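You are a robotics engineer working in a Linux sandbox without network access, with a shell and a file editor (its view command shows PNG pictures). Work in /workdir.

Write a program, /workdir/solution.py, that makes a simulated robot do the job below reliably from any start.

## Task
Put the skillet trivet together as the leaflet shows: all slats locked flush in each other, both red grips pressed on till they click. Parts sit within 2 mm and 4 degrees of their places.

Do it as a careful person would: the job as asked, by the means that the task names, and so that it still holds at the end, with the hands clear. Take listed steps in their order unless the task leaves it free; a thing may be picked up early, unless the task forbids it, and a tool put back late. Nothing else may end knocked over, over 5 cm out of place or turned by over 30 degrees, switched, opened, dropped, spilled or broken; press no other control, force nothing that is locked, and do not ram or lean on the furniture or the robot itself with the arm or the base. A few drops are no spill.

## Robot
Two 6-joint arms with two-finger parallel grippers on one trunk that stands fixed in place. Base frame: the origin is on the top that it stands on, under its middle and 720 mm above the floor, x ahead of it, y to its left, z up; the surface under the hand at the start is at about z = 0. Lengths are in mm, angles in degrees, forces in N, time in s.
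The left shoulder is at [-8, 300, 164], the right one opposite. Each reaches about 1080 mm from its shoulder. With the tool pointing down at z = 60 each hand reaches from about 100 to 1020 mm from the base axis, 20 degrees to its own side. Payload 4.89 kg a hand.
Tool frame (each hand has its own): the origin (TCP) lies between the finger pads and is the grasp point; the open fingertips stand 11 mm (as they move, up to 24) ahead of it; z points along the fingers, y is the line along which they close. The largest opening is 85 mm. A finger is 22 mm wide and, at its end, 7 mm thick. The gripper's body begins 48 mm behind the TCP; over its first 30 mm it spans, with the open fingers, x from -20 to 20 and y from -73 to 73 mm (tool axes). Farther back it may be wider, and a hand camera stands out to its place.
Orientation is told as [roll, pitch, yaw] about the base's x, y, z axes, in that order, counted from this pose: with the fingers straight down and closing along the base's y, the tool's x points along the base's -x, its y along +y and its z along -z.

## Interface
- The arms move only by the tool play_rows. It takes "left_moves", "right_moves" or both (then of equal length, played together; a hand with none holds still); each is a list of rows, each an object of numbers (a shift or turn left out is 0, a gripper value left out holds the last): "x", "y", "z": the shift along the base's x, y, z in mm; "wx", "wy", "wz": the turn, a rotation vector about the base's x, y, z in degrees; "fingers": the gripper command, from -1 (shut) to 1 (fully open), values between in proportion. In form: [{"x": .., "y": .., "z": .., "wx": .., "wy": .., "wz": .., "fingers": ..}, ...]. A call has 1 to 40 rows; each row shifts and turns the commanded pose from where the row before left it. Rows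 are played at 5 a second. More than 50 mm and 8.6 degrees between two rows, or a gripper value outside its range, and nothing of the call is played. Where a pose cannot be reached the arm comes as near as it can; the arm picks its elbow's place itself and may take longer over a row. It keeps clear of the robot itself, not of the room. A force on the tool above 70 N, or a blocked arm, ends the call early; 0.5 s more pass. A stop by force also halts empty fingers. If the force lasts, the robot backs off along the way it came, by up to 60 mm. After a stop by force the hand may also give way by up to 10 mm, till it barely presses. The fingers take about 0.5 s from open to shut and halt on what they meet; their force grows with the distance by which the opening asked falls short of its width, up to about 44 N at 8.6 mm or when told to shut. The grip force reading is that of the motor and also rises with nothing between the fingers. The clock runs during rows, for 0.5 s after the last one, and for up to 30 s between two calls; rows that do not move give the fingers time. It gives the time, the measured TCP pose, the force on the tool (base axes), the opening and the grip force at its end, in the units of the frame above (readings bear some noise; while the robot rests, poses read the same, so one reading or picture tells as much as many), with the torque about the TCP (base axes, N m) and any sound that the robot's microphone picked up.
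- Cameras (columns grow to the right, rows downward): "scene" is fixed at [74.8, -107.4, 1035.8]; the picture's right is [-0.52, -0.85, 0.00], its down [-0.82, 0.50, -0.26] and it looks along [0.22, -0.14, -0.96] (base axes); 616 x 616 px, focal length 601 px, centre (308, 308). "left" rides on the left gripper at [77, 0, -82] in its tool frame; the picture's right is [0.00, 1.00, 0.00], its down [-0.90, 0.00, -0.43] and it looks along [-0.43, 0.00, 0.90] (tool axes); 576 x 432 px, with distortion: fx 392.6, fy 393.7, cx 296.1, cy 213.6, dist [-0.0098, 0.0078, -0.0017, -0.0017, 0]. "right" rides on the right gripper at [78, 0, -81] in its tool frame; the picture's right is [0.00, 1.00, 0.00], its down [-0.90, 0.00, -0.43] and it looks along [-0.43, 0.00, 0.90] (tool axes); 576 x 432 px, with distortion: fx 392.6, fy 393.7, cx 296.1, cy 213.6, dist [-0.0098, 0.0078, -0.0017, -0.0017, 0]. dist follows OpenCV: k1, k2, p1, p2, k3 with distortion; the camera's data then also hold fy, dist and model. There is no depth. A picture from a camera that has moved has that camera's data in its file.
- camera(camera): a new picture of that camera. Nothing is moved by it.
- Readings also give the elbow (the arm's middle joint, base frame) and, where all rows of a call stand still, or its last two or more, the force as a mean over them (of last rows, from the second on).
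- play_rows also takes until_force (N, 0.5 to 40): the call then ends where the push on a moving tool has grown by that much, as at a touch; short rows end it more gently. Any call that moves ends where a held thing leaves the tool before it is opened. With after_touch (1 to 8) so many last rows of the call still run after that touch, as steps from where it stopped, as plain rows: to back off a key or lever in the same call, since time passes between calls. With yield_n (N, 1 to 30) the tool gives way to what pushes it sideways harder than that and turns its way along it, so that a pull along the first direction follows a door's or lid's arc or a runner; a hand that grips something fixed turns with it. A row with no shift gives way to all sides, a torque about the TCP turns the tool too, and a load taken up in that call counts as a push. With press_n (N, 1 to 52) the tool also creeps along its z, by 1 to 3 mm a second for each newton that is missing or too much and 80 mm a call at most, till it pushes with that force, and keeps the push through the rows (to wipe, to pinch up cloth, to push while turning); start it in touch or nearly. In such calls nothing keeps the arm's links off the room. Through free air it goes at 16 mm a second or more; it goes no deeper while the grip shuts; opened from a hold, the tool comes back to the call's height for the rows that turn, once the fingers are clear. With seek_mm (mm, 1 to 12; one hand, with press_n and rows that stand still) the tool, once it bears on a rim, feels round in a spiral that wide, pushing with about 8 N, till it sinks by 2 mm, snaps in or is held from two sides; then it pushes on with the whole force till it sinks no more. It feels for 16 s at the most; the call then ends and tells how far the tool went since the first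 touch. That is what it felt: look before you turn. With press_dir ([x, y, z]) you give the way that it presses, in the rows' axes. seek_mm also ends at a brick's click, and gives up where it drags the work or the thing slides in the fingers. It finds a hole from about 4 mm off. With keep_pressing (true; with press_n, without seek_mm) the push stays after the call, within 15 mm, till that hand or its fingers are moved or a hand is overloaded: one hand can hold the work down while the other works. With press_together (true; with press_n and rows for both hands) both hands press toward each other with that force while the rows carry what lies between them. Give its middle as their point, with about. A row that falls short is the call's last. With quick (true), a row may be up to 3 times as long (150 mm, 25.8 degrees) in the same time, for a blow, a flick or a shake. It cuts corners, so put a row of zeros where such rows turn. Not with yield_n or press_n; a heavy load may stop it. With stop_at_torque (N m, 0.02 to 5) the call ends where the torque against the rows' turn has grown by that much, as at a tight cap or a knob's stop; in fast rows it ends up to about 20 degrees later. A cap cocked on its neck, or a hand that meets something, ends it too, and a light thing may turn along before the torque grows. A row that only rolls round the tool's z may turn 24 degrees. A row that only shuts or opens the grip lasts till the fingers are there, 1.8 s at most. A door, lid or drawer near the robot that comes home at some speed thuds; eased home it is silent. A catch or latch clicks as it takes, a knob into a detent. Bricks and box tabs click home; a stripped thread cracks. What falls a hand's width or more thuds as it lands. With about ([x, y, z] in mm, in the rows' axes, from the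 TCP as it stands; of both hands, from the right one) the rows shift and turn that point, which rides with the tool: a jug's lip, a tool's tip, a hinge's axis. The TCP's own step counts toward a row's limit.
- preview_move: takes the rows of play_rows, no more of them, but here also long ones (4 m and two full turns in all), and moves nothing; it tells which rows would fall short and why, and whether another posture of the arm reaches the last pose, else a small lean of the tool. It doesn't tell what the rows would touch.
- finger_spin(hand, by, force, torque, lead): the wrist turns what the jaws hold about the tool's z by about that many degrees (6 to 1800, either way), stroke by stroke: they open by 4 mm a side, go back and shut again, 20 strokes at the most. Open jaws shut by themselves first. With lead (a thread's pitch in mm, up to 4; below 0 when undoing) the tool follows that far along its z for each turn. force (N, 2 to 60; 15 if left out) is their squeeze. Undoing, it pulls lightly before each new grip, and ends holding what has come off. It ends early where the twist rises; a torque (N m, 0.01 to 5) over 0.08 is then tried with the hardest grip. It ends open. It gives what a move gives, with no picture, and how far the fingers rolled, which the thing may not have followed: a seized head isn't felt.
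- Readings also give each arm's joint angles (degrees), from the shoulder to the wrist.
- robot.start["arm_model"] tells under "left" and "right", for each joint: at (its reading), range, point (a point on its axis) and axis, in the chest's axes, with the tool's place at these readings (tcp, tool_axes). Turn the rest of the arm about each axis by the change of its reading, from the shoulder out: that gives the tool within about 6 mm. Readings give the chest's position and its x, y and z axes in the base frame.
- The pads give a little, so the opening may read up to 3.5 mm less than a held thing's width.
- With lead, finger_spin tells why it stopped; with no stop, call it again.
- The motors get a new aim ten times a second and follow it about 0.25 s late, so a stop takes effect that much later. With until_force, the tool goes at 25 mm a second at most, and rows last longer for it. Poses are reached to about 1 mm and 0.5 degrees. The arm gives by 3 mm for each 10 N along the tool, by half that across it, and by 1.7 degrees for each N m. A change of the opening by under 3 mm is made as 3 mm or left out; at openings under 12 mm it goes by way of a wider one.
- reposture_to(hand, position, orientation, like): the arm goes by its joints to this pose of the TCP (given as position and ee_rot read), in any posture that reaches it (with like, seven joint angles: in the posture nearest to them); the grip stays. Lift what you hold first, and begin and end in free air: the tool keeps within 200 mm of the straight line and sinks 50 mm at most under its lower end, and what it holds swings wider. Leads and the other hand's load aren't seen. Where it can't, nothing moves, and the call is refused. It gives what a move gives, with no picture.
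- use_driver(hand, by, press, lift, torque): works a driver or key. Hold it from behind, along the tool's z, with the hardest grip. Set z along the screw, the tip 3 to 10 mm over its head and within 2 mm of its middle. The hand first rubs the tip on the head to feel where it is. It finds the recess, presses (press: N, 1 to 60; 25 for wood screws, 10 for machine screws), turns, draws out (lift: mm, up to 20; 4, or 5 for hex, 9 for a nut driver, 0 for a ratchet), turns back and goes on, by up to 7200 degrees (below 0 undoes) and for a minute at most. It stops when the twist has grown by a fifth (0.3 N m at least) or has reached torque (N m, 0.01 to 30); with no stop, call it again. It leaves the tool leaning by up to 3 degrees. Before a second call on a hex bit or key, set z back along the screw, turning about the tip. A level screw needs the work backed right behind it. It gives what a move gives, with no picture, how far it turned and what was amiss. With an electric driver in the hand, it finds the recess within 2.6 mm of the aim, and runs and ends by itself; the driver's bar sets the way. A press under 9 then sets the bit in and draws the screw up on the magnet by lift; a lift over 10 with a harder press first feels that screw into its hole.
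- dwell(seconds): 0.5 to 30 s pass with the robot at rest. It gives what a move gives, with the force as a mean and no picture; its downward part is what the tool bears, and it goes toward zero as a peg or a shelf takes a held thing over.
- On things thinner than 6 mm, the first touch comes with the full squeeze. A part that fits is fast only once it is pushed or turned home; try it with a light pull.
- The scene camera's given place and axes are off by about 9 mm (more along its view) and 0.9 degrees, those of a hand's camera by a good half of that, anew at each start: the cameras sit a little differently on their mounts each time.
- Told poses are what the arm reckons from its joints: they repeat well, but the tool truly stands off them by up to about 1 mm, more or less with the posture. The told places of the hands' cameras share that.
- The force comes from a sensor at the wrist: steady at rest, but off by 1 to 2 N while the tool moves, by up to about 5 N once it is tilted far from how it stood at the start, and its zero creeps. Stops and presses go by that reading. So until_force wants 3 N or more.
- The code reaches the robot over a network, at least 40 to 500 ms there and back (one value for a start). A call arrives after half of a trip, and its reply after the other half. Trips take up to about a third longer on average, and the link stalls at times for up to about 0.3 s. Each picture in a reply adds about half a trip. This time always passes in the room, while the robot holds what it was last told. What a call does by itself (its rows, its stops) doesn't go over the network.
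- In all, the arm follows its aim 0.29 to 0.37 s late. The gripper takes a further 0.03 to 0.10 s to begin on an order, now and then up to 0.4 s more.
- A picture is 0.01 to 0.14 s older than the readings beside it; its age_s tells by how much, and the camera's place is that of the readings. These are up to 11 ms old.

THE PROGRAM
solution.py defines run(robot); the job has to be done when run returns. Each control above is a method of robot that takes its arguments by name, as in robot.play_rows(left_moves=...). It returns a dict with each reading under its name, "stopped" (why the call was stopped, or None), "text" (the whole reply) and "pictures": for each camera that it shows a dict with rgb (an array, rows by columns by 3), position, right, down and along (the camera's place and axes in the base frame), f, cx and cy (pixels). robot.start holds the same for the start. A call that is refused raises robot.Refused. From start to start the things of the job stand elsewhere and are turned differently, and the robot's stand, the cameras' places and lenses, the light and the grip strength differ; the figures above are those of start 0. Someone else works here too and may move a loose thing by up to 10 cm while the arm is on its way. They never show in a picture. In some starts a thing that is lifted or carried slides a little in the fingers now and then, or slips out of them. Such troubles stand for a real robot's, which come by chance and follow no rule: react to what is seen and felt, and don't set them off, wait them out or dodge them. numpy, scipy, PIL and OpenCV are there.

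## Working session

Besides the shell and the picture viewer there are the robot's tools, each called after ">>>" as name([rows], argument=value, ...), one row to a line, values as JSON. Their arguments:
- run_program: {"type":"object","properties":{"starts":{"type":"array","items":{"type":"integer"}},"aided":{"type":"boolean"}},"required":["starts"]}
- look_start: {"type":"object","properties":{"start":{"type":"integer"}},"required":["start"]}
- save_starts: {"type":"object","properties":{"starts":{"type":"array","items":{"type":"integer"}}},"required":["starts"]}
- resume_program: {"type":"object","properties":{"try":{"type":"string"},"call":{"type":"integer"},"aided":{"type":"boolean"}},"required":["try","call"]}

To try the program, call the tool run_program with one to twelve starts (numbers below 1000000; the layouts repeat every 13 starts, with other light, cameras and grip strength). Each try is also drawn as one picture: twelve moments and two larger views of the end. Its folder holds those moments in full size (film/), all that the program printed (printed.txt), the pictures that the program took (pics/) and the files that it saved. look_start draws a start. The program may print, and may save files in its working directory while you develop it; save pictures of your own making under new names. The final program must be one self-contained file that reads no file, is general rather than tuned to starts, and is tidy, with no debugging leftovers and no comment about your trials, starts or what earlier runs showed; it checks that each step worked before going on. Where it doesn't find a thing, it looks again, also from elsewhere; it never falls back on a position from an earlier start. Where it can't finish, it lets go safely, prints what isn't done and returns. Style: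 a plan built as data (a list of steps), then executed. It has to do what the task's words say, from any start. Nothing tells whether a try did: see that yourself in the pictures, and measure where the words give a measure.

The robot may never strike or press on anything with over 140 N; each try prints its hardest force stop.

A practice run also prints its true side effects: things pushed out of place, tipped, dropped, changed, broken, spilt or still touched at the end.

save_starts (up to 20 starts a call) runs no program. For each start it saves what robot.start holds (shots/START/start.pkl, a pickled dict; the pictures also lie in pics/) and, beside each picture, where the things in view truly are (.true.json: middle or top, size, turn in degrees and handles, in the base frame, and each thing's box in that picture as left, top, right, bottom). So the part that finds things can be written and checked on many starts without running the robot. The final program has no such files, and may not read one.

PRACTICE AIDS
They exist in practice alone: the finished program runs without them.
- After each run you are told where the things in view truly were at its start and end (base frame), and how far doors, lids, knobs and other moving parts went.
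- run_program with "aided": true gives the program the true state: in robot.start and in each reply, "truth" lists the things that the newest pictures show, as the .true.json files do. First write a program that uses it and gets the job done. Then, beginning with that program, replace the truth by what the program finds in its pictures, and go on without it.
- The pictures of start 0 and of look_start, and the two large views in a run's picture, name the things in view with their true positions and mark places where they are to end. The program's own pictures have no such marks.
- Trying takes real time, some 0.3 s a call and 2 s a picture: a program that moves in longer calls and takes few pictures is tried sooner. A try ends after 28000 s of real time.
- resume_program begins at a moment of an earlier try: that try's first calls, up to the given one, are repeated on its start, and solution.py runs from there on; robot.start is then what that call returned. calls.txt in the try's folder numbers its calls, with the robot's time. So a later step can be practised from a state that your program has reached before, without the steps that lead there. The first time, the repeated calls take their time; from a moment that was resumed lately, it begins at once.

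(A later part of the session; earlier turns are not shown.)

```bash
cd /workdir/dev/src && cat 50_view.py 60_fit.py 65_find.py
```

```text
# ---------------------------------------------------------------- pictures

def camera_pose(picture):
    pose = shift(*picture["position"])
    left, _, right = np.linalg.svd(np.c_[picture["right"], picture["down"], picture["along"]])
    pose[:3, :3] = left @ right
    return pose


def sample(image, pixels, outside=0.0):
    """The image's values at sub-pixel places (..., 2)."""
    values = ndimage.map_coordinates(image, [pixels[..., 1].ravel(), pixels[..., 0].ravel()], order=1, cval=outside)
    return values.reshape(pixels.shape[:-1])


class Shot:
    """What a hand's camera was pointed at: the picture, its told pose, and the robot's shape just then."""

    def __init__(self, arm, other, picture, tool=None):
        self.hand, self.picture = arm.hand, picture
        self.tool = arm.tool if tool is None else tool
        self.told = self.tool @ arm.mount
        between = box_corners((-16, -arm.gap, -90), (11, arm.gap, finger_reach(arm.gap))) * (1, 0.5, 1)
        self.boxes = [place(self.tool, box) for box in finger_boxes(arm.gap) + [between] * (arm.load is not None)]
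        centres, radii = arm.links(self.tool).spheres(("foot", "column", "shoulder", "upper", "elbow", "forearm"))
        self.centres, self.radii = map(np.concatenate, zip((centres[0], radii), other.spheres()))


class View:
    """A shot through a corrected camera, with the channels in which the things stand out."""

    def __init__(self, shot, correction, margin):
        picture = shot.picture
        self.hand, self.told, self.tool = shot.hand, shot.told, shot.tool
        self.focal = np.array([picture["f"], picture.get("fy", picture["f"])])
        self.centre = np.array([picture["cx"], picture["cy"]])
        self.distortion = picture.get("dist", np.zeros(5))
        self.pose = self.told @ twist_pose(correction)
        self.eye = self.pose[:3, 3]
        self.rgb = np.asarray(picture["rgb"])
        self.mask_robot(shot.boxes, shot.centres, shot.radii, margin)

    def depth(self, points):
        return (points - self.eye) @ self.pose[:3, 2]

    def project(self, points):
        own = (points - self.eye) @ self.pose[:3, :3]
        flat = np.clip(own[..., :2] / np.maximum(own[..., 2:], 1e-3), -4, 4)
        x, y = flat[..., 0], flat[..., 1]
        k1, k2, p1, p2, k3 = self.distortion
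        r2 = np.minimum(x * x + y * y, 2.0)
        radial = 1 + r2 * (k1 + r2 * (k2 + r2 * k3))
        bent = np.stack([x * radial + 2 * p1 * x * y + p2 * (r2 + 2 * x * x),
                         y * radial + 2 * p2 * x * y + p1 * (r2 + 2 * y * y)], -1)
        return bent * self.focal + self.centre

    def paint(self, mask, corners, value):
        """Fills the outline of a convex body in mask."""
        if self.depth(corners).min() > 5:
            cv2.fillConvexPoly(mask, cv2.convexHull(self.project(corners).round().astype(np.int32)), value)

    def mask_robot(self, boxes, centres, radii, margin):
        """Leaves out the pixels that show the given boxes and spheres of the robot, and margin px more."""
        self.clear = np.ones(self.rgb.shape[:2], np.float32)
        for box in boxes:
            self.paint(self.clear, box, 0)
        around = np.radians(np.arange(0, 360, 30))[:, None, None]
        sight = centres - self.eye
        first = unit(np.cross(sight, self.pose[:3, 0]))
        rings = centres + 1.1 * radii[:, None] * (np.cos(around) * first + np.sin(around) * np.cross(unit(sight), first))
        ahead = (self.depth(rings).min(0) > 5) & (norm(sight) > 1.5 * radii)
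        for outline in self.project(rings[:, ahead]).round().astype(np.int32).transpose(1, 0, 2):
            cv2.fillConvexPoly(self.clear, outline.copy(), 0)
        self.clear = cv2.erode(self.clear, np.ones((2 * margin + 1, 2 * margin + 1), np.uint8))

    def develop(self, table_tint):
        """Works out the colour channels against the table's own blue, as it is seen here or was seen before."""
        self.table_tint = table_tint
        rgb = self.rgb.astype(np.float32)
        logs = np.log(cv2.GaussianBlur(rgb, (0, 0), 1.3) + 6)
        blue, green = logs[..., 2] - logs[..., 0], logs[..., 1] - logs[..., 0]
        lit = (self.clear > 0) & (logs[..., 1] > np.log(45))
        bluest = np.percentile(blue[lit], 90) if lit.any() else 0.0
        if self.table_tint is None or bluest > self.table_tint[0] - 0.12:
            table = lit & (np.abs(blue - bluest + 0.04) < 0.08)
            self.table_tint = (np.median(blue[table]), np.median(green[table])) if table.any() else (0.35, 0.2)
        self.warmth = self.table_tint[0] - blue
        self.yellow = green - self.table_tint[1] + 0.55 * self.warmth
        self.light = logs[..., 1]
        self.table = ((self.warmth < 0.2) & (self.light > np.log(30)) & (self.yellow < 0.15)
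                      & (self.clear > 0)).astype(np.float32)
        r, g, b = np.moveaxis(cv2.GaussianBlur(rgb, (0, 0), 0.7), -1, 0)
        warm = r - b * np.exp(-self.table_tint[0])
        self.channels = [warm, -b, r - g * np.exp(0.35 - self.table_tint[1]), b, warm]

    def shows(self, points):
        return sample(self.clear, self.project(points)) > 0.99

    def from_above(self, images, height, step=2.0, radius=430.0):
        """The images as a map of the level plane at height, and the place of the map's first cell."""
        lean = self.pose[:2, 2] / max(-self.pose[2, 2], 0.5)
        radius = min(radius, 1.1 * (self.eye[2] - height) + 60)
        origin = self.eye[:2] + 0.8 * lean * (self.eye[2] - height) - radius
        cells = np.arange(0, 2 * radius, step)
        points = np.stack(np.meshgrid(origin[0] + cells, origin[1] + cells, [height], indexing="ij"), -1)[:, :, 0]
        pixels = self.project(points).astype(np.float32)
        return [cv2.remap(image, pixels, None, cv2.INTER_LINEAR) for image in images], origin
# ---------------------------------------------------------------- fitting a thing's edges to a picture

PROFILE_STEP = 0.5      # px
FAINTEST_EDGE = 0.05    # relative fall of a channel for each px
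IN_PLANE = [0, 1, 5]


class Probe:
    """A thing's edges that a view shows, and how their pixels move with the thing's pose."""

    def __init__(self, view, thing, others):
        edges = thing.edges(view.eye)
        self.whole = edges
        keep = view.shows(edges.points + 1.5 * edges.outward) & view.shows(edges.points - 1.5 * edges.outward)
        for other in others:
            keep &= ~other.hides(view.eye, edges.points + 1.5 * edges.outward)
        if thing.kind == PLATE:
            for block in thing.blocks():
                outside = edges.points + 1.5 * edges.outward
                keep &= ~block.hides(view.eye, outside) | (block.distance(edges.points) < 0.1)
        self.view, self.edges = view, edges.only(keep)
        points = self.edges.points
        self.pixels = view.project(points)
        slopes = np.stack([view.project(points + 0.1 * axis) - self.pixels for axis in np.eye(3)], -1) / 0.1
        tangents = unit(dot(slopes, self.edges.tangents[:, None]))
        normals = np.c_[tangents[:, 1], -tangents[:, 0]]
        self.normals = normals * np.sign(dot(normals, dot(slopes, self.edges.outward[:, None])))[:, None]
        gain = np.einsum("ni,nij->nj", self.normals, slopes) @ thing.pose[:3, :3]
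        self.scale = norm(gain)
        self.slack = self.edges.slack * self.scale
        self.jacobian = np.c_[gain, np.radians(np.cross(place(inverse(thing.pose), points), gain))]

    def profiles(self, width):
        """Offsets in px along each edge's normal, and how steeply the picture falls there."""
        steps = int(width / PROFILE_STEP) + 8
        offsets = np.arange(-steps, steps + 1) * PROFILE_STEP
        pixels = self.pixels[:, None] + offsets[:, None] * self.normals[:, None]
        values = np.zeros(pixels.shape[:2], np.float32)
        for channel in np.unique(self.edges.channel):
            rows = self.edges.channel == channel
            values[rows] = sample(self.view.channels[channel], pixels[rows])
        fall = -ndimage.gaussian_filter1d(values, 1.6, axis=1, order=1) / PROFILE_STEP
        fall = np.where(self.edges.channel[:, None] == CONTRAST, np.abs(fall), fall)
        fall *= ndimage.minimum_filter1d(sample(self.view.clear, pixels), 9, axis=1) > 0.99
        level = ndimage.maximum_filter1d(np.abs(values), 13, axis=1) + 15
        return offsets, fall, level * np.where(self.edges.channel == TOOTH, 0.4, 1.0)[:, None]

    def residuals(self, window):
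        """How many px outside its expected place each edge is found, and whether it is found."""
        window = window + 0.6 * self.slack
        offsets, fall, level = self.profiles(2.5 * window.max())
        peak = (fall[:, 1:-1] >= fall[:, :-2]) & (fall[:, 1:-1] > fall[:, 2:])
        peak &= fall[:, 1:-1] > FAINTEST_EDGE * level[:, 1:-1]
        appeal = peak * fall[:, 1:-1] * np.exp(-0.5 * (offsets[1:-1] / window[:, None]) ** 2)
        rows, best = np.arange(len(fall)), appeal.argmax(1) + 1
        before, at, after = (fall[rows, best + k] for k in (-1, 0, 1))
        found = offsets[best] + PROFILE_STEP * 0.5 * (before - after) / np.minimum(before - 2 * at + after, -1e-6)
        return found, (appeal.max(1) > 0) & (np.abs(found) < 2.5 * window)


@dataclass
class Fit:
    """A thing where a picture shows it, and how well the picture bears that out."""
    thing: Thing
    in_view: float = 0.0        # share of its edges that the picture could show
    support: float = 0.0        # share of these that are there
    ends_found: int = 0
    ends_missing: int = 0
    evidence: float = 0.0       # edges that are there, less those that aren't
    rows: np.ndarray = None     # whitened equations: rows @ twist = misfit
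    misfit: np.ndarray = None
    spread: np.ndarray = None   # standard error of the twist

    @property
    def good(self):
        return self.support > 0.6 and self.in_view > 0.15 and not self.ends_missing


def search(view, thing, reach, others):
    """Moves the thing within reach (along, across, up, yaw) to where its edges match best, coarse to fine."""
    reach = np.array(reach, float)
    for _ in range(3):
        probe = Probe(view, thing, others)
        if len(probe.pixels) < 8:
            break
        sight = place(inverse(thing.pose), view.eye) - place(inverse(thing.pose), probe.edges.points).mean(0)
        moves = np.eye(6)[[0, 1, 2, 5]]
        moves[2, :2] = sight[:2] / max(sight[2], 0.5 * norm(sight))
        jacobian = probe.jacobian @ moves.T
        sweep = np.abs(jacobian).max(0) * reach
        counts = np.clip(np.rint(sweep), [1, 1, 0, 1], [7, 7, 2, 5]).astype(int)
        coarseness = (sweep / np.maximum(counts, 1)).max()
        offsets, fall, level = probe.profiles(sweep.sum())
        strength = np.clip(fall / level - 0.02, 0, 0.16)
        strength = ndimage.maximum_filter1d(strength, 1 + 2 * int(0.8 * coarseness), axis=1)
        strength = ndimage.gaussian_filter1d(strength, 0.5 + 0.5 * coarseness, axis=1)
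        grid = np.stack(np.meshgrid(*(np.arange(-n, n + 1) / max(n, 1) for n in counts)), -1).reshape(-1, 4)
        columns = np.rint(((grid * reach) @ jacobian.T - offsets[0]) / PROFILE_STEP).astype(int)
        score = strength[np.arange(len(strength)), columns] @ (np.sqrt(probe.edges.weight) / (1 + probe.edges.slack))
        best = grid[np.argmax(score * (1 - 0.01 * dot(grid, grid)))]
        thing = thing.at(thing.pose @ twist_pose(best * reach @ moves))
        reach *= np.minimum(1.3 / np.maximum(counts, 1), 1)
        if coarseness < 1.5:
            break
    return thing


def fit(view, thing, spread, others=(), reach=None):
    """Fits the thing to the view; spread is the standard error of its given pose, as a twist."""
    spread = np.array(spread, float)
    given = thing.pose
    others = [block for other in others for block in other.blocks()]
    thing = search(view, thing, 2.5 * spread[[0, 1, 2, 5]] if reach is None else reach, others)
    for window in (2.5, 2.0, 1.5, 1.5):
        probe = Probe(view, thing, others)
        if len(probe.pixels) < 8:
            return Fit(thing)
        offsets, found = probe.residuals(window)
        noise = 0.35 + 0.08 * probe.scale + probe.slack
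        weight = np.sqrt(found * probe.edges.weight / (1 + (offsets / (0.5 * window + noise)) ** 4)) / noise
        rows, misfit = probe.jacobian * weight[:, None], offsets * weight
        covariance = np.linalg.inv(rows.T @ rows + np.diag(spread ** -2))
        step = covariance @ (rows.T @ misfit + pose_twist(inverse(thing.pose) @ given) / spread ** 2)
        thing = thing.at(thing.pose @ twist_pose(step))
    there = found & (np.abs(offsets - probe.jacobian @ step) < 1.2 + 0.4 * probe.scale + 1.5 * probe.slack)
    weight, end = probe.edges.weight, probe.edges.end
    shown = [way for way in (-1, 1) if weight[end == way].sum() > 0.4 * probe.whole.weight[probe.whole.end == way].sum()]
    ends_found = sum(np.average(there[end == way], weights=weight[end == way]) > 0.35 for way in shown)
    basis, triangle = np.linalg.qr(rows)
    return Fit(thing, len(weight) / len(probe.whole.weight), np.average(there, weights=np.sqrt(weight)), ends_found,
               len(shown) - ends_found, np.sqrt(weight) @ (there - 0.6),
               triangle, basis.T @ misfit - triangle @ step, np.sqrt(np.diag(covariance)))
# ---------------------------------------------------------------- finding things in a picture

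MAP_STEP = 2.0      # mm for each cell of a picture's map


@dataclass
class Streak:
    """A thin, warm-coloured stretch in a picture: perhaps a part, or some of one."""
    start: np.ndarray
    stop: np.ndarray

    @property
    def length(self):
        return norm(self.stop - self.start)

    def points(self, across=0.0):
        aside = np.cross(UP, unit(self.stop - self.start))
        return np.linspace(self.start, self.stop, 12) + across * aside

    def guessed_whole(self, view):
        """Points along all that the streak may be, where the view cuts it off."""
        way, spare = unit(self.stop - self.start), np.clip(LONG_PALE.size[0] - self.length, 15, 120)
        return np.linspace(*(end + out * (15 if view.shows((end + 12 * out)[None])[0] else spare)
                             for end, out in ((self.start, -way), (self.stop, way))), 12)


def colour_at(view, points):
    """The colour class of the part that these points lie on, or None."""
    pixels = view.project(points[view.shows(points)])
    if len(pixels) < 2 or np.median(sample(view.warmth, pixels)) < 0.3:
        return None
    yellow = np.median(sample(view.yellow, pixels))
    return "red" if yellow < -0.13 else "dark" if yellow < 0.068 else "pale"


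def colour_of(view, thing):
    along = np.linspace(-25, 25, 7) if thing.kind == GRIP else np.mean(teeth(thing.kind), axis=1)
    return colour_at(view, place(thing.pose, np.c_[along, 0 * along, 0 * along + thing.half[2]]))


def looks_right(view, thing):
    """Whether the thing's top has its colour, and is toothed just where it should be."""
    if colour_of(view, thing) != thing.kind.colour:
        return False
    if thing.kind == GRIP or thing.roll == ON_SIDE:
        return True
    along = np.arange(6 - thing.half[0], thing.half[0] - 6)
    top = place(thing.pose, np.c_[along, 0 * along, 0 * along + thing.half[2]])
    shade = np.log(sample(view.channels[TOOTH], view.project(top)) + 6)
    ripple = (shade - ndimage.gaussian_filter1d(shade, 10, mode="nearest")) * np.exp(2j * np.pi * along / PITCH)
    ripple = abs(ripple[view.shows(top)].mean())
    return ripple > 0.012 if notches_up(thing.kind, thing.roll) else ripple < 0.025


def longest_run(points):
    """The best straight, unbroken band among points (n, 2): its two ends, and the points that are left."""
    angles = np.radians(np.arange(0, 180, 1.5))
    offsets = (points - points.mean(0)) @ np.array([-np.sin(angles), np.cos(angles)])
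    bins = np.rint((offsets - offsets.min()) / MAP_STEP).astype(int)
    counts = np.array([np.bincount(column, minlength=bins.max() + 1) for column in bins.T], float)
    counts = ndimage.gaussian_filter1d(counts, 3.0, axis=1, mode="constant")
    angle, offset = np.unravel_index(counts.argmax(), counts.shape)
    aside = np.abs(bins[:, angle] - offset) * MAP_STEP
    along = points @ [np.cos(angles[angle]), np.sin(angles[angle])]
    order = np.sort(along[aside < 9])
    run = max(np.split(order, np.flatnonzero(np.diff(order) > 15) + 1), key=len)
    taken = (aside < 17) & (along >= run[0] - 3) & (along <= run[-1] + 3)
    middle = points[taken].mean(0)
    way = np.linalg.svd(points[taken] - middle, full_matrices=False)[2][0]
    extent = (points[taken] - middle) @ way
    return middle + way * extent.min(), middle + way * extent.max(), points[~taken]


def find_streaks(view, height, known):
    """The streaks at about that height which the known things don't account for."""
    free = view.clear.copy()
    for thing in known:
        for block in thing.blocks():
            view.paint(free, block.corners(2.0), 0)
    free *= view.channels[WARM] > 18
    (warmth, free), origin = view.from_above([view.warmth * view.clear, free], height, MAP_STEP)
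    thin = cv2.morphologyEx(warmth, cv2.MORPH_TOPHAT, cv2.getStructuringElement(cv2.MORPH_ELLIPSE, (23, 23)))
    mask = ndimage.binary_opening((thin > 0.2) & (warmth > 0.35) & (free > 0.5), np.ones((3, 3)))
    labels, count = ndimage.label(mask)
    streaks = []
    for label in range(1, count + 1):
        points = origin + MAP_STEP * np.argwhere(labels == label)
        for _ in range(6):
            if len(points) < 40:
                break
            start, stop, points = longest_run(points)
            streaks.append(Streak(np.r_[start, height], np.r_[stop, height]))
    return [streak for streak in streaks if streak.length > 28]


def on_table(view, streak):
    """Whether the table shows beside the streak."""
    beside = [np.max([sample(view.table, view.project(streak.points(way * across))) for across in (12, 18, 24, 32)],
                     axis=0).mean() for way in (-1, 1)]
    return max(beside) > 0.5


def identify(view, streak, others, spread, floor=0.0):
    """The best fit of a part that lies on floor along the streak, or None. One end may be hidden if it is long."""
    way = unit(streak.stop - streak.start)
    shown = view.shows(np.array([streak.start - 7 * way, streak.stop + 7 * way]))
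    if shown.sum() < (1 if streak.length > SHORT_PALE.size[0] + 28 else 2):
        return None
    yaw = np.degrees(np.arctan2(way[1], way[0]))
    fits = []
    for roll, flip in ((UPRIGHT, 0), (ON_SIDE, 0), (ON_SIDE, 180), (UPSIDE_DOWN, 0)):
        for kind in PART_KINDS:
            excess = streak.length - kind.size[0]
            if not (-22 if shown.all() else -40) < excess < (40 if shown.all() else 15) or (kind == GRIP and roll):
                continue
            half = half_size(kind, roll)
            middle = (streak.start + streak.stop) / 2 + (int(shown[1]) - int(shown[0])) * excess / 2 * way
            middle += (view.eye - middle) * (floor + 2 * half[2] - middle[2]) / (view.eye[2] - middle[2])
            thing = Thing(kind, level_pose(*middle[:2], floor + half[2], yaw + flip), roll)
            if (colour_of(view, thing) == "red") != (kind == GRIP):
                continue
            result = fit(view, thing, np.r_[8, 8, spread, 4], others,
                         reach=(8 + abs(excess) / 2, 12, 2.5 * spread[0], 300 / kind.size[0] + 1))
            if (result.good and result.in_view > 0.6 and result.ends_found >= shown.sum()
                    and result.support > (0.8 if roll else 0.7) and looks_right(view, result.thing)):
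                fits.append(result)
        if roll == UPRIGHT and any(result.support > 0.8 for result in fits):
            break
    return max(fits, key=lambda result: result.evidence, default=None)


def find_plate(view, plate, others, spread):
    """Looks for the plate's round rim anywhere in the view, then for its tabs."""
    (table, clear), origin = view.from_above([view.table, view.clear], PLATE_TOP, MAP_STEP)
    slope = np.stack(np.gradient(cv2.GaussianBlur(table, (0, 0), 2.5)), -1)
    border = (table > 0.5) & ~ndimage.binary_erosion(table > 0.5) & ndimage.binary_erosion(clear > 0.5, iterations=5)
    radius = PLATE_RADIUS / MAP_STEP
    pad = int(radius) + 1
    centres = np.rint(np.argwhere(border) - radius * unit(slope[border])).astype(int) + pad
    votes = np.zeros(np.add(table.shape, 2 * pad), np.float32)
    np.add.at(votes, tuple(centres.T), 1)
    votes = cv2.GaussianBlur(votes, (0, 0), 2.5)
    middle = origin + MAP_STEP * (np.array(np.unravel_index(votes.argmax(), votes.shape)) - pad)

    angles = np.radians(np.arange(360))
    ring = np.stack([np.c_[middle + r * np.c_[np.cos(angles), np.sin(angles)], 0 * angles + PLATE_TOP]
                     for r in (140, 146, 152)])
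    covered = (view.shows(ring) * (1 - 2 * sample(view.table, view.project(ring)))).mean(0)
    tabs = ndimage.uniform_filter1d(covered, 37, mode="wrap").reshape(2, 180).sum(0)
    yaw = heading(plate.pose) + wrapped(tabs.argmax() - heading(plate.pose), 180)
    result = fit(view, plate.at(level_pose(*middle, PLATE_TOP / 2, yaw)), np.r_[6, 6, spread, 5], others,
                 reach=(8, 8, 2.5 * spread[0], 7))
    dark = np.median(sample(view.table, view.project(result.thing.top()))) < 0.5
    return result if result.good and result.in_view > 0.35 and result.ends_found and dark else None
```

```bash
cd /workdir/dev/src && cat 70_track.py 72_room.py 74_arm.py 76_planner.py
```

```text
# ---------------------------------------------------------------- where things are, and how the cameras sit

HANDS = ("left", "right")
MOUNT_SPREAD = np.array([6.0, 6.0, 8.0, 0.9, 0.9, 0.9])       # of a camera on its mount
POSTURE_SPREAD = np.array([0.35, 0.35, 0.35, 0.07, 0.07, 0.07])   # of the hand, anew in each posture
MODEL_SPREAD = np.array([0.15, 0.15, 0.3, 0.05, 0.05, 0.06])      # of a fit beyond its own noise
ANYWHERE = (100.0, 100.0, 30.0)
SURPRISE = 45.0


class Tracker:
    """A Kalman filter over both cameras' mounts, the error of the newest view, and (x, y, yaw) of each thing."""

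    VIEW = slice(12, 18)

    def __init__(self):
        self.state = np.zeros(18)
        self.covariance = np.diag(np.r_[MOUNT_SPREAD, MOUNT_SPREAD, POSTURE_SPREAD] ** 2)
        self.cells = {}

    @staticmethod
    def mount(hand):
        return slice(6 * HANDS.index(hand), 6 * HANDS.index(hand) + 6)

    def correction(self, hand):
        return self.state[self.mount(hand)].copy()

    def mount_spread(self, hand):
        return np.sqrt(np.diag(self.covariance)[self.mount(hand)])

    def forget(self, cells, spread):
        self.covariance[cells, :] = 0
        self.covariance[:, cells] = 0
        self.covariance[cells, cells] = np.diag(np.square(spread))

    def new_view(self):
        self.state[self.VIEW] = 0
        self.forget(self.VIEW, POSTURE_SPREAD)

    def put(self, thing, spread=ANYWHERE):
        """Starts the thing's track anew from its present pose."""
        if thing not in self.cells:
            self.cells[thing] = slice(len(self.state), len(self.state) + 3)
            self.state, self.covariance = np.pad(self.state, (0, 3)), np.pad(self.covariance, (0, 3))
        self.state[self.cells[thing]] = *thing.middle[:2], heading(thing.pose)
        self.forget(self.cells[thing], spread)

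    def drop(self, thing):
        self.cells.pop(thing, None)

    @staticmethod
    def pose_for(thing, cells):
        x, y, yaw = cells
        return level_pose(x, y, thing.middle[2], yaw - heading(thing.pose)) @ shift(*-thing.middle) @ thing.pose

    def expected(self, view, thing, seen_pose):
        """The twist from seen_pose to where the view should show the thing, and its slopes by the state."""
        flip = turn("z", 180 if abs(wrapped(heading(seen_pose) - heading(thing.pose))) > 90 else 0)
        front = inverse(seen_pose) @ view.pose
        mount, cells = self.mount(view.hand), self.cells[thing]

        def twist(values):
            camera = view.told @ twist_pose(values[:6])
            return pose_twist(front @ inverse(camera) @ self.pose_for(thing, values[6:]) @ flip)

        values = np.r_[self.state[mount] + self.state[self.VIEW], self.state[cells]]
        now = twist(values)
        local = np.array([twist(values + 0.01 * axis) - now for axis in np.eye(9)]).T / 0.01
        slopes = np.zeros((6, len(self.state)))
        slopes[:, mount], slopes[:, self.VIEW], slopes[:, cells] = local[:, :6], local[:, :6], local[:, 6:]
        return now, slopes

    def predict(self, view, thing):
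        """The thing as the view should show it, and the standard error of that."""
        twist, slopes = self.expected(view, thing, thing.pose)
        spread = np.sqrt(np.diag(slopes @ self.covariance @ slopes.T) + MODEL_SPREAD ** 2)
        return thing.at(thing.pose @ twist_pose(twist)), spread

    def innovation(self, view, thing, result):
        twist, slopes = self.expected(view, thing, result.thing.pose)
        rows, model = result.rows @ slopes, result.rows * MODEL_SPREAD
        return result.misfit - result.rows @ twist, rows, rows @ self.covariance @ rows.T + model @ model.T + np.eye(6)

    def surprise(self, view, thing, result):
        misfit, _, covariance = self.innovation(view, thing, result)
        return misfit @ np.linalg.solve(covariance, misfit)

    def update(self, view, thing, result):
        """Takes a fit in; a thing that isn't where it should be counts as moved."""
        if self.surprise(view, thing, result) > SURPRISE:
            self.put(thing)
            if self.surprise(view, thing, result) > SURPRISE:
                return
        misfit, rows, covariance = self.innovation(view, thing, result)
        gain = np.linalg.solve(covariance, rows @ self.covariance).T
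        self.state += gain @ misfit
        self.covariance -= gain @ covariance @ gain.T
        self.covariance = (self.covariance + self.covariance.T) / 2
        for other, cells in self.cells.items():
            other.pose = self.pose_for(other, self.state[cells])
# ---------------------------------------------------------------- the free space

CELL = 10.0
ROOM_LOW = np.array([-400.0, -1100.0, 0.0])
ROOM_CELLS = (140, 220, 44)
TALLEST = 270.0         # taken for what may stand where no picture shows the table
CLUTTER = 30.0          # no part is higher, loose or seated
BASE_SWEEP = 300.0      # nothing tall stands this near to an arm's base
MAST = ((np.array([0.0, 0.0, 0.0]), np.array([0.0, 0.0, 40.0]), 62.0),
        (np.array([0.0, 0.0, 60.0]), np.array([-153.0, 0.0, 740.0]), 35.0),
        (np.array([-153.0, 0.0, 740.0]), np.array([-178.0, 0.0, 920.0]), 60.0))
BEHIND_MAST = np.array([[-300.0, -150.0], [-300.0, 150.0]])


class Room:
    """The space that is known to be free: between the walls, and above what stands on the table."""

    def __init__(self, arms):
        self.voxels = ROOM_LOW + CELL * np.moveaxis(np.indices(ROOM_CELLS), 0, -1)
        self.ground = self.voxels[:, :, 0]
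        self.height = np.full(ROOM_CELLS[:2], TALLEST)
        self.outline = BEHIND_MAST
        around = np.radians(np.arange(0, 360, 30))
        for arm in arms:
            self.height[norm(self.ground[..., :2] - arm.shoulder[:2]) < BASE_SWEEP] = CLUTTER
            centres, radii = arm.spheres()
            self.widen(centres[:, None, :2] + (radii[:, None, None] + 12) * np.c_[np.cos(around), np.sin(around)])
        self.measure()

    def widen(self, points):
        """Takes these points to lie within the walls, and with them all that lies between."""
        hull = ConvexHull(np.r_[self.outline, points.reshape(-1, 2)])
        self.outline, self.walls = hull.points[hull.vertices], hull.equations

    def inside(self, points):
        """How far the points lie within the known walls."""
        return -(points[..., :2] @ self.walls[:, :2].T + self.walls[:, 2]).max(-1)

    @staticmethod
    def in_sight(view, mask, points):
        sight = unit(points - view.eye)
        return (sight[..., 2] < -0.6) & (sample(mask, view.project(points)) > 0.99)

    def see_table(self, view):
        table = cv2.erode(view.table, np.ones((21, 21), np.uint8))
        self.widen(self.ground[self.in_sight(view, table, self.ground)][:, :2])

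    def carve(self, view, things):
        """Frees the space through which the view shows the table or one of the things."""
        known = np.zeros_like(view.table)
        for thing in things:
            for body in [place(thing.pose, outline) for outline in plate_outline(10)] if thing.kind == PLATE else [
                    thing.corners(10)]:
                view.paint(known, body, 1)
        free = cv2.morphologyEx(np.maximum(view.table, known), cv2.MORPH_CLOSE, np.ones((5, 5), np.uint8))
        free = cv2.morphologyEx(free * view.clear, cv2.MORPH_OPEN, np.ones((25, 25), np.uint8))
        levels = self.voxels[..., 2]
        doubtful = (levels < self.height[..., None]) & (norm(self.ground - view.eye) < 800)[..., None]
        doubtful[doubtful] = self.in_sight(view, free, self.voxels[doubtful])
        self.height = np.minimum(self.height, np.where(doubtful, levels, TALLEST).min(-1))
        self.distances = None

    def measure(self):
        height = np.where(self.height > CLUTTER, self.height, -1)
        self.distances = CELL * (ndimage.distance_transform_edt(self.voxels[..., 2] > height[..., None]) - 0.5)

    def headroom(self, centres, radii):
        """The least gap between spheres (n, m, 3) and what stands on the table."""
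        if self.distances is None:
            self.measure()
        cells = np.moveaxis((centres - ROOM_LOW) / CELL, -1, 0)
        return (ndimage.map_coordinates(self.distances, cells, order=1, mode="nearest") - radii).min(1)

    def elbow_room(self, centres, radii):
        """The least gap between spheres (n, m, 3) and the walls or the robot's mast."""
        gaps = [segment_distance(centres, start[None], stop[None]) - radius for start, stop, radius in MAST]
        return (np.min(gaps + [self.inside(centres)], axis=0) - radii).min(1)

    def bare(self, points):
        """Whether the table was seen at all of these points."""
        cells = np.rint((points[:, :2] - ROOM_LOW[:2]) / CELL).astype(int)
        return not self.height[tuple(np.clip(cells, 0, np.subtract(ROOM_CELLS[:2], 1)).T)].any()
# ---------------------------------------------------------------- one arm

ROWS_PER_CALL = 40
ROW_TURN = 8.0          # degrees
FAST, CARRYING, SLOW = 45.0, 30.0, 3.0      # mm for each row
FINEST_STEP = np.array([1.1, 1.1, 1.1, 0.5, 0.5, 0.5])
STILL = {"x": 0.0}


class Trouble(Exception):
    """Something went otherwise than planned."""


def step_between(before, after):
    """The shift and the rotation vector, in the base's axes, from one pose to another."""
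    return np.r_[(after - before)[:3, 3], pose_twist(after @ inverse(before))[3:]]


def as_row(step):
    return dict(zip(("x", "y", "z", "wx", "wy", "wz"), map(float, step)))


def solid_spheres(thing):
    """Rows of (x, y, z, radius) that fill a part."""
    along = np.linspace(9 - thing.half[0], thing.half[0] - 9, 2 + int(thing.half[0] / 9))
    return np.c_[place(thing.pose, np.c_[along, 0 * along, 0 * along]), 0 * along + thing.half[1:].max()]


class Arm:
    """One arm with its gripper and camera; readings is shared with the other arm."""

    def __init__(self, robot, hand, readings):
        self.robot, self.hand, self.readings = robot, hand, readings
        self.shoulder = np.add(readings["chest position"], readings["arm_model"][hand]["point"][0])
        self.mount = inverse(self.tool) @ camera_pose(readings["pictures"][hand])
        self.load = None        # the part in the fingers, in the tool frame
        self.snapped = False

    @property
    def tool(self):
        return tool_poses([self.readings[self.hand + "_position"]], [self.readings[self.hand + "_ee_rot"]])[0]

    @property
    def gap(self):
        return round(float(np.clip(self.readings[self.hand + "_finger_gap"], 0, FULLY_OPEN)))

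    def links(self, tools):
        return Linkage(self.shoulder, np.reshape(tools, (-1, 4, 4)))

    def spheres(self, tools=None):
        """Centres and radii that fill the whole arm at these tool poses, or as it stands."""
        tools = self.tool[None] if tools is None else tools
        centres, radii = self.links(tools).spheres()
        hand = hand_spheres(self.gap) if self.load is None else np.r_[hand_spheres(self.gap), solid_spheres(self.load)]
        centres = np.concatenate([centres, place_each(tools, hand[:, :3])], 1)
        return centres.reshape(-1, 3), np.tile(np.r_[radii, hand[:, 3]], len(tools))

    def blend(self, start, goal, step=FAST):
        """Tool poses from start to goal, swung round the arm's base and turned the way that the wrist can turn."""
        ends = np.array([start, goal])
        offsets = ends[:, :3, 3] - self.shoulder
        first, last = np.c_[np.degrees(np.arctan2(offsets[:, 1], offsets[:, 0])), norm(offsets[:, :2]), offsets[:, 2],
                            tool_angles(ends)]
        swing, *_, spin = -np.sign(self.shoulder[1]) * np.diff(self.links(ends).angles, axis=0)[0]
        change = last - first
        change[[0, 5]] = (swing, swing - spin) + wrapped(change[[0, 5]] - (swing, swing - spin))
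        length = norm(np.array([np.radians(change[0]) * max(first[1], last[1]), change[1], change[2]]))
        count = int(np.ceil(max(length / step, np.abs(change[3:]).sum() / ROW_TURN, 1)))
        stances = np.linspace(first, first + change, count + 1)
        bearing, radius, height = np.radians(stances[:, 0]), stances[:, 1], stances[:, 2]
        return tool_poses(self.shoulder + np.c_[radius * np.cos(bearing), radius * np.sin(bearing), height],
                          stances[:, 3:])

    def rows_to(self, goal, step):
        poses = self.blend(self.tool, goal, step)
        return [as_row(step_between(before, after)) for before, after in zip(poses, poses[1:])]

    def play(self, rows, **options):
        """Plays the rows, and tells whether they ended at the touch that was asked for."""
        for first in range(0, len(rows), ROWS_PER_CALL):
            reply = self.robot.play_rows(**{self.hand + "_moves": rows[first:first + ROWS_PER_CALL]}, **options)
            self.readings.update({name: value for name, value in reply.items() if name != "pictures"})
            self.snapped |= any(line.startswith("heard") and ("snap" in line or "click" in line)
                                for line in reply["text"].splitlines())
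            if self.load is not None and self.gap < 2 * self.load.half[1] - 4:
                raise Trouble(f"the {self.load.kind.name} slipped out of the {self.hand} hand")
            if reply["stopped"] and "as was asked" not in reply["stopped"]:
                raise Trouble(reply["stopped"])
            if reply["stopped"]:
                return True
        return False

    def move(self, goal, step=None):
        self.play(self.rows_to(goal, step or (FAST if self.load is None else CARRYING)) + [STILL])

    def reaches(self, goal):
        """Whether the robot itself would go to goal the way that move does."""
        rows = self.rows_to(goal, FAST)[:ROWS_PER_CALL]
        return "fall short" not in self.robot.preview_move(**{self.hand + "_moves": rows})["text"]

    def settle(self, goal):
        """Brings the tool as near to goal as the motors' finest steps allow."""
        for _ in range(4):
            error = step_between(self.tool, goal)
            steps = np.rint(0.9 * error / FINEST_STEP)
            if not steps.any():
                break
            if np.abs(steps).max() > 8:
                self.move(goal, CARRYING)
            else:
                self.play([as_row(steps * FINEST_STEP), STILL])

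    def lower(self, height, force, step=SLOW):
        """Goes straight down to that TCP height, and tells whether a touch ended it."""
        depth = self.tool[2, 3] - height
        count = int(np.ceil(max(abs(depth) / step, 1)))
        return self.play([{"z": -float(depth) / count}] * count, until_force=force)

    def rise(self, height):
        """Goes straight up to that TCP height."""
        for _ in range(2):
            if height - self.tool[2, 3] > 2:
                self.move(shift(z=height - self.tool[2, 3]) @ self.tool, CARRYING)

    def grip(self, gap):
        if abs(gap - self.gap) > 1.5:
            self.play([{"fingers": 2 * gap / FULLY_OPEN - 1}, STILL, STILL])

    def held(self, tool):
        """The part in the fingers, if any, with the tool at that pose."""
        return [] if self.load is None else [self.load.at(tool @ self.load.pose)]

    def picture(self):
        return self.robot.camera(camera=self.hand)["pictures"][self.hand]
# ---------------------------------------------------------------- ways through the free space

TIPS = 10               # so many of the hand's spheres may dip in between the parts
SAFE_HEIGHT = 340.0     # of the TCP, above all that stands on the table
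BASE_LINKS = ("foot", "column")
TRUNK_LINKS = ("column", "shoulder", "upper")
WRIST_LINKS = ("wrist 1", "wrist 2", "wrist 3")
MOVING_LINKS = ("elbow", "forearm") + WRIST_LINKS


def effort(arm, starts, goals):
    """About how many rows it takes from each start to each goal."""
    starts, goals = np.reshape(starts, (-1, 4, 4)), np.reshape(goals, (-1, 4, 4))
    turns = np.abs(arm.links(starts).angles[:, None] - arm.links(goals).angles)[..., [0, 4, 5]].max(-1)
    return np.hypot(norm(starts[:, None, :3, 3] - goals[:, :3, 3]) / FAST, turns / ROW_TURN)


class Planner:
    """Moves either arm clear of the room, of itself and of the other arm."""

    def __init__(self, arms, room):
        self.arms, self.room = arms, room
        self.random = np.random.default_rng(0)

    def other(self, arm):
        return self.arms[1 - self.arms.index(arm)]

    def clearance(self, arm, tools, gap, load=None, dip_under=None):
        """By how many mm each tool pose keeps its margins; the other arm counts with its base alone.

        With dip_under, the fingertips alone may go under that height.
        """
        links = arm.links(tools)
        own = hand_spheres(gap)
        spheres = own if load is None else np.r_[own, solid_spheres(load)]
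        hand, radii = place_each(tools, spheres[:, :3]), spheres[:, 3]
        gripper, rest = slice(len(own) - 2), slice(len(own) - 2, None)
        lowest = hand[..., 2] - radii
        wrists, moving = links.spheres(WRIST_LINKS), links.spheres(MOVING_LINKS)
        other = self.other(arm).links(self.other(arm).tool)
        return np.min([
            links.slack,
            lowest.min(1) - CLUTTER - 2 if dip_under is None else lowest[:, TIPS:len(own)].min(1) - dip_under - 2,
            links.clearance(hand[:, gripper], radii[gripper], TRUNK_LINKS) - 27,
            links.clearance(hand[:, rest], radii[rest], TRUNK_LINKS + ("forearm",)) - 8,
            links.clearance(hand, radii, ["foot"]) - 12,
            links.clearance(*wrists, TRUNK_LINKS) - 15,
            other.clearance(hand, radii, BASE_LINKS) - 12, other.clearance(*moving, BASE_LINKS) - 35,
            self.room.headroom(hand, radii) - 4, self.room.headroom(*wrists) - 15,
            self.room.elbow_room(hand, radii) - 10, self.room.elbow_room(*moving) - 10], axis=0)

    @staticmethod
    def apart(arm, tools, centres, radii):
        """By how many mm the arm at each tool pose keeps its margin to the given spheres of the other arm."""
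        hand = hand_spheres(arm.gap)[TIPS - 2:]
        hand = hand if arm.load is None else np.r_[hand, solid_spheres(arm.load)]
        gaps = cdist(place_each(tools, hand[:, :3]).reshape(-1, 3), centres) - radii
        gaps = (gaps.min(1).reshape(len(tools), -1) - hand[:, 3]).min(1)
        return np.minimum(gaps, arm.links(tools).clearance(centres[None], radii)) - 32

    def stopovers(self, arm, start, goal, count=70):
        """Poses by way of which the arm might get round what lies between start and goal."""
        ends = np.array([start, goal])
        picks = ends[self.random.integers(2, size=count)]
        low = ends[:, 2, 3].min()
        positions = picks[:, :3, 3] + self.random.normal(size=(count, 3)) * self.random.uniform(20, 220, (count, 1))
        positions[:, 2] = self.random.choice([low + 10, low + 10, low + 80, SAFE_HEIGHT], count)
        angles = tool_angles(picks)
        angles[:, 2] += self.random.normal(0, 45, count)
        if arm.load is None:
            angles[:, :2] *= self.random.uniform(size=(count, 1))
        lifted = [shift(z=height - end[2, 3]) @ end for end in ends
                  for height in (ends[:, 2, 3].max(), low + 90, SAFE_HEIGHT) if height > end[2, 3]]
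        return np.r_[np.reshape(lifted, (-1, 4, 4)), tool_poses(positions, angles)]

    def route(self, arm, goal, round_other):
        """Stops from where the arm stands to goal with a free way between each two, or None."""
        start, rival = arm.tool, self.other(arm).spheres()

        def margins(tools):
            margin = self.clearance(arm, tools, arm.gap, arm.load)
            return np.minimum(margin, self.apart(arm, tools, *rival)) if round_other else margin

        def free(a, b):
            poses = arm.blend(a, b, 25.0)
            near_end = cdist(poses[:, :3, 3], ends[:, :3, 3]) < 120
            return (margins(poses) > (near_end * shortfall).min(1) - 2).all()

        ends = np.array([start, goal])
        shortfall = np.clip(margins(ends), (-np.inf, -8), 0)
        if free(start, goal):
            return [start, goal]
        stops = self.stopovers(arm, start, goal)
        stops = stops[margins(stops) > 0]
        if not len(stops):
            return None
        climb = (stops[:, 2, 3] - min(start[2, 3], goal[2, 3])) / (60 if arm.load is None else 15)
        cost = ((effort(arm, start, stops)[0] + climb)[:, None] + (effort(arm, stops, goal)[:, 0] + climb)
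                + effort(arm, stops, stops) + 4 * (1 - np.eye(len(stops))))
        leaves = lru_cache(None)(lambda k: free(start, stops[k]))
        arrives = lru_cache(None)(lambda k: free(stops[k], goal))
        pairs = (pair for pair in zip(*np.unravel_index(cost.argsort(None), cost.shape))
                 if leaves(pair[0]) and arrives(pair[1]))
        for a, b in islice(pairs, 150):
            if a == b or free(stops[a], stops[b]):
                return [start, stops[a], goal] if a == b else [start, stops[a], stops[b], goal]
        return None

    @staticmethod
    def follow(arm, stops):
        """Goes along the stops for as long as the robot agrees, and tells whether it got to the last."""
        for stop in stops[1:]:
            if not arm.reaches(stop):
                return False
            arm.move(stop)
        return True

    def make_way(self, arm, centres, radii):
        """Parks the arm high up, clear of the given spheres; tells whether it could."""
        bearing, radius, twist, height = np.array(list(product(
            range(-130, 131, 10), range(300, 701, 80), (-60, 0, 60), SAFE_HEIGHT + np.array([40, 160, 280])))).T
        offset = arm.tool[:2, 3] - arm.shoulder[:2]
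        yaw = tool_angles(arm.tool)[2] + bearing - np.degrees(np.arctan2(offset[1], offset[0])) + twist
        rests = tool_poses(np.c_[arm.shoulder[0] + radius * np.cos(np.radians(bearing)),
                                 arm.shoulder[1] + radius * np.sin(np.radians(bearing)), height],
                           np.c_[0 * yaw, 0 * yaw, yaw])
        rests = rests[self.clearance(arm, rests, arm.gap, arm.load) > 0]
        gaps = self.apart(arm, rests, centres, radii)
        cost = effort(arm, arm.tool, rests)[0] - np.minimum(gaps, 150) / 15 + rests[:, 2, 3] / 40
        for rest in rests[gaps > 0][cost[gaps > 0].argsort()][:4]:
            stops = self.route(arm, rest, round_other=True)
            if stops and self.follow(arm, stops):
                return True
        return False

    def travel(self, arm, goal, then=()):
        """Takes the arm to goal if there is a way; the other arm makes room for that and for the poses that come then."""
        other = self.other(arm)
        stops = self.route(arm, goal, round_other=False)
        if stops is None:
            return False
        swept = np.concatenate([arm.blend(a, b) for a, b in zip(stops, stops[1:])]
                               + [np.reshape(then, (-1, 4, 4))])
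        if self.apart(arm, swept[1:], *other.spheres()).min() < 0 and not self.make_way(other, *arm.spheres(swept)):
            target = np.reshape([goal, *then], (-1, 4, 4))
            if self.apart(arm, target, *other.spheres()).min() < 0:
                self.make_way(other, *arm.spheres(target))
            stops = self.route(arm, goal, round_other=True)
            if stops is None or self.apart(arm, target, *other.spheres()).min() < 0:
                return False
        return self.follow(arm, stops)
```

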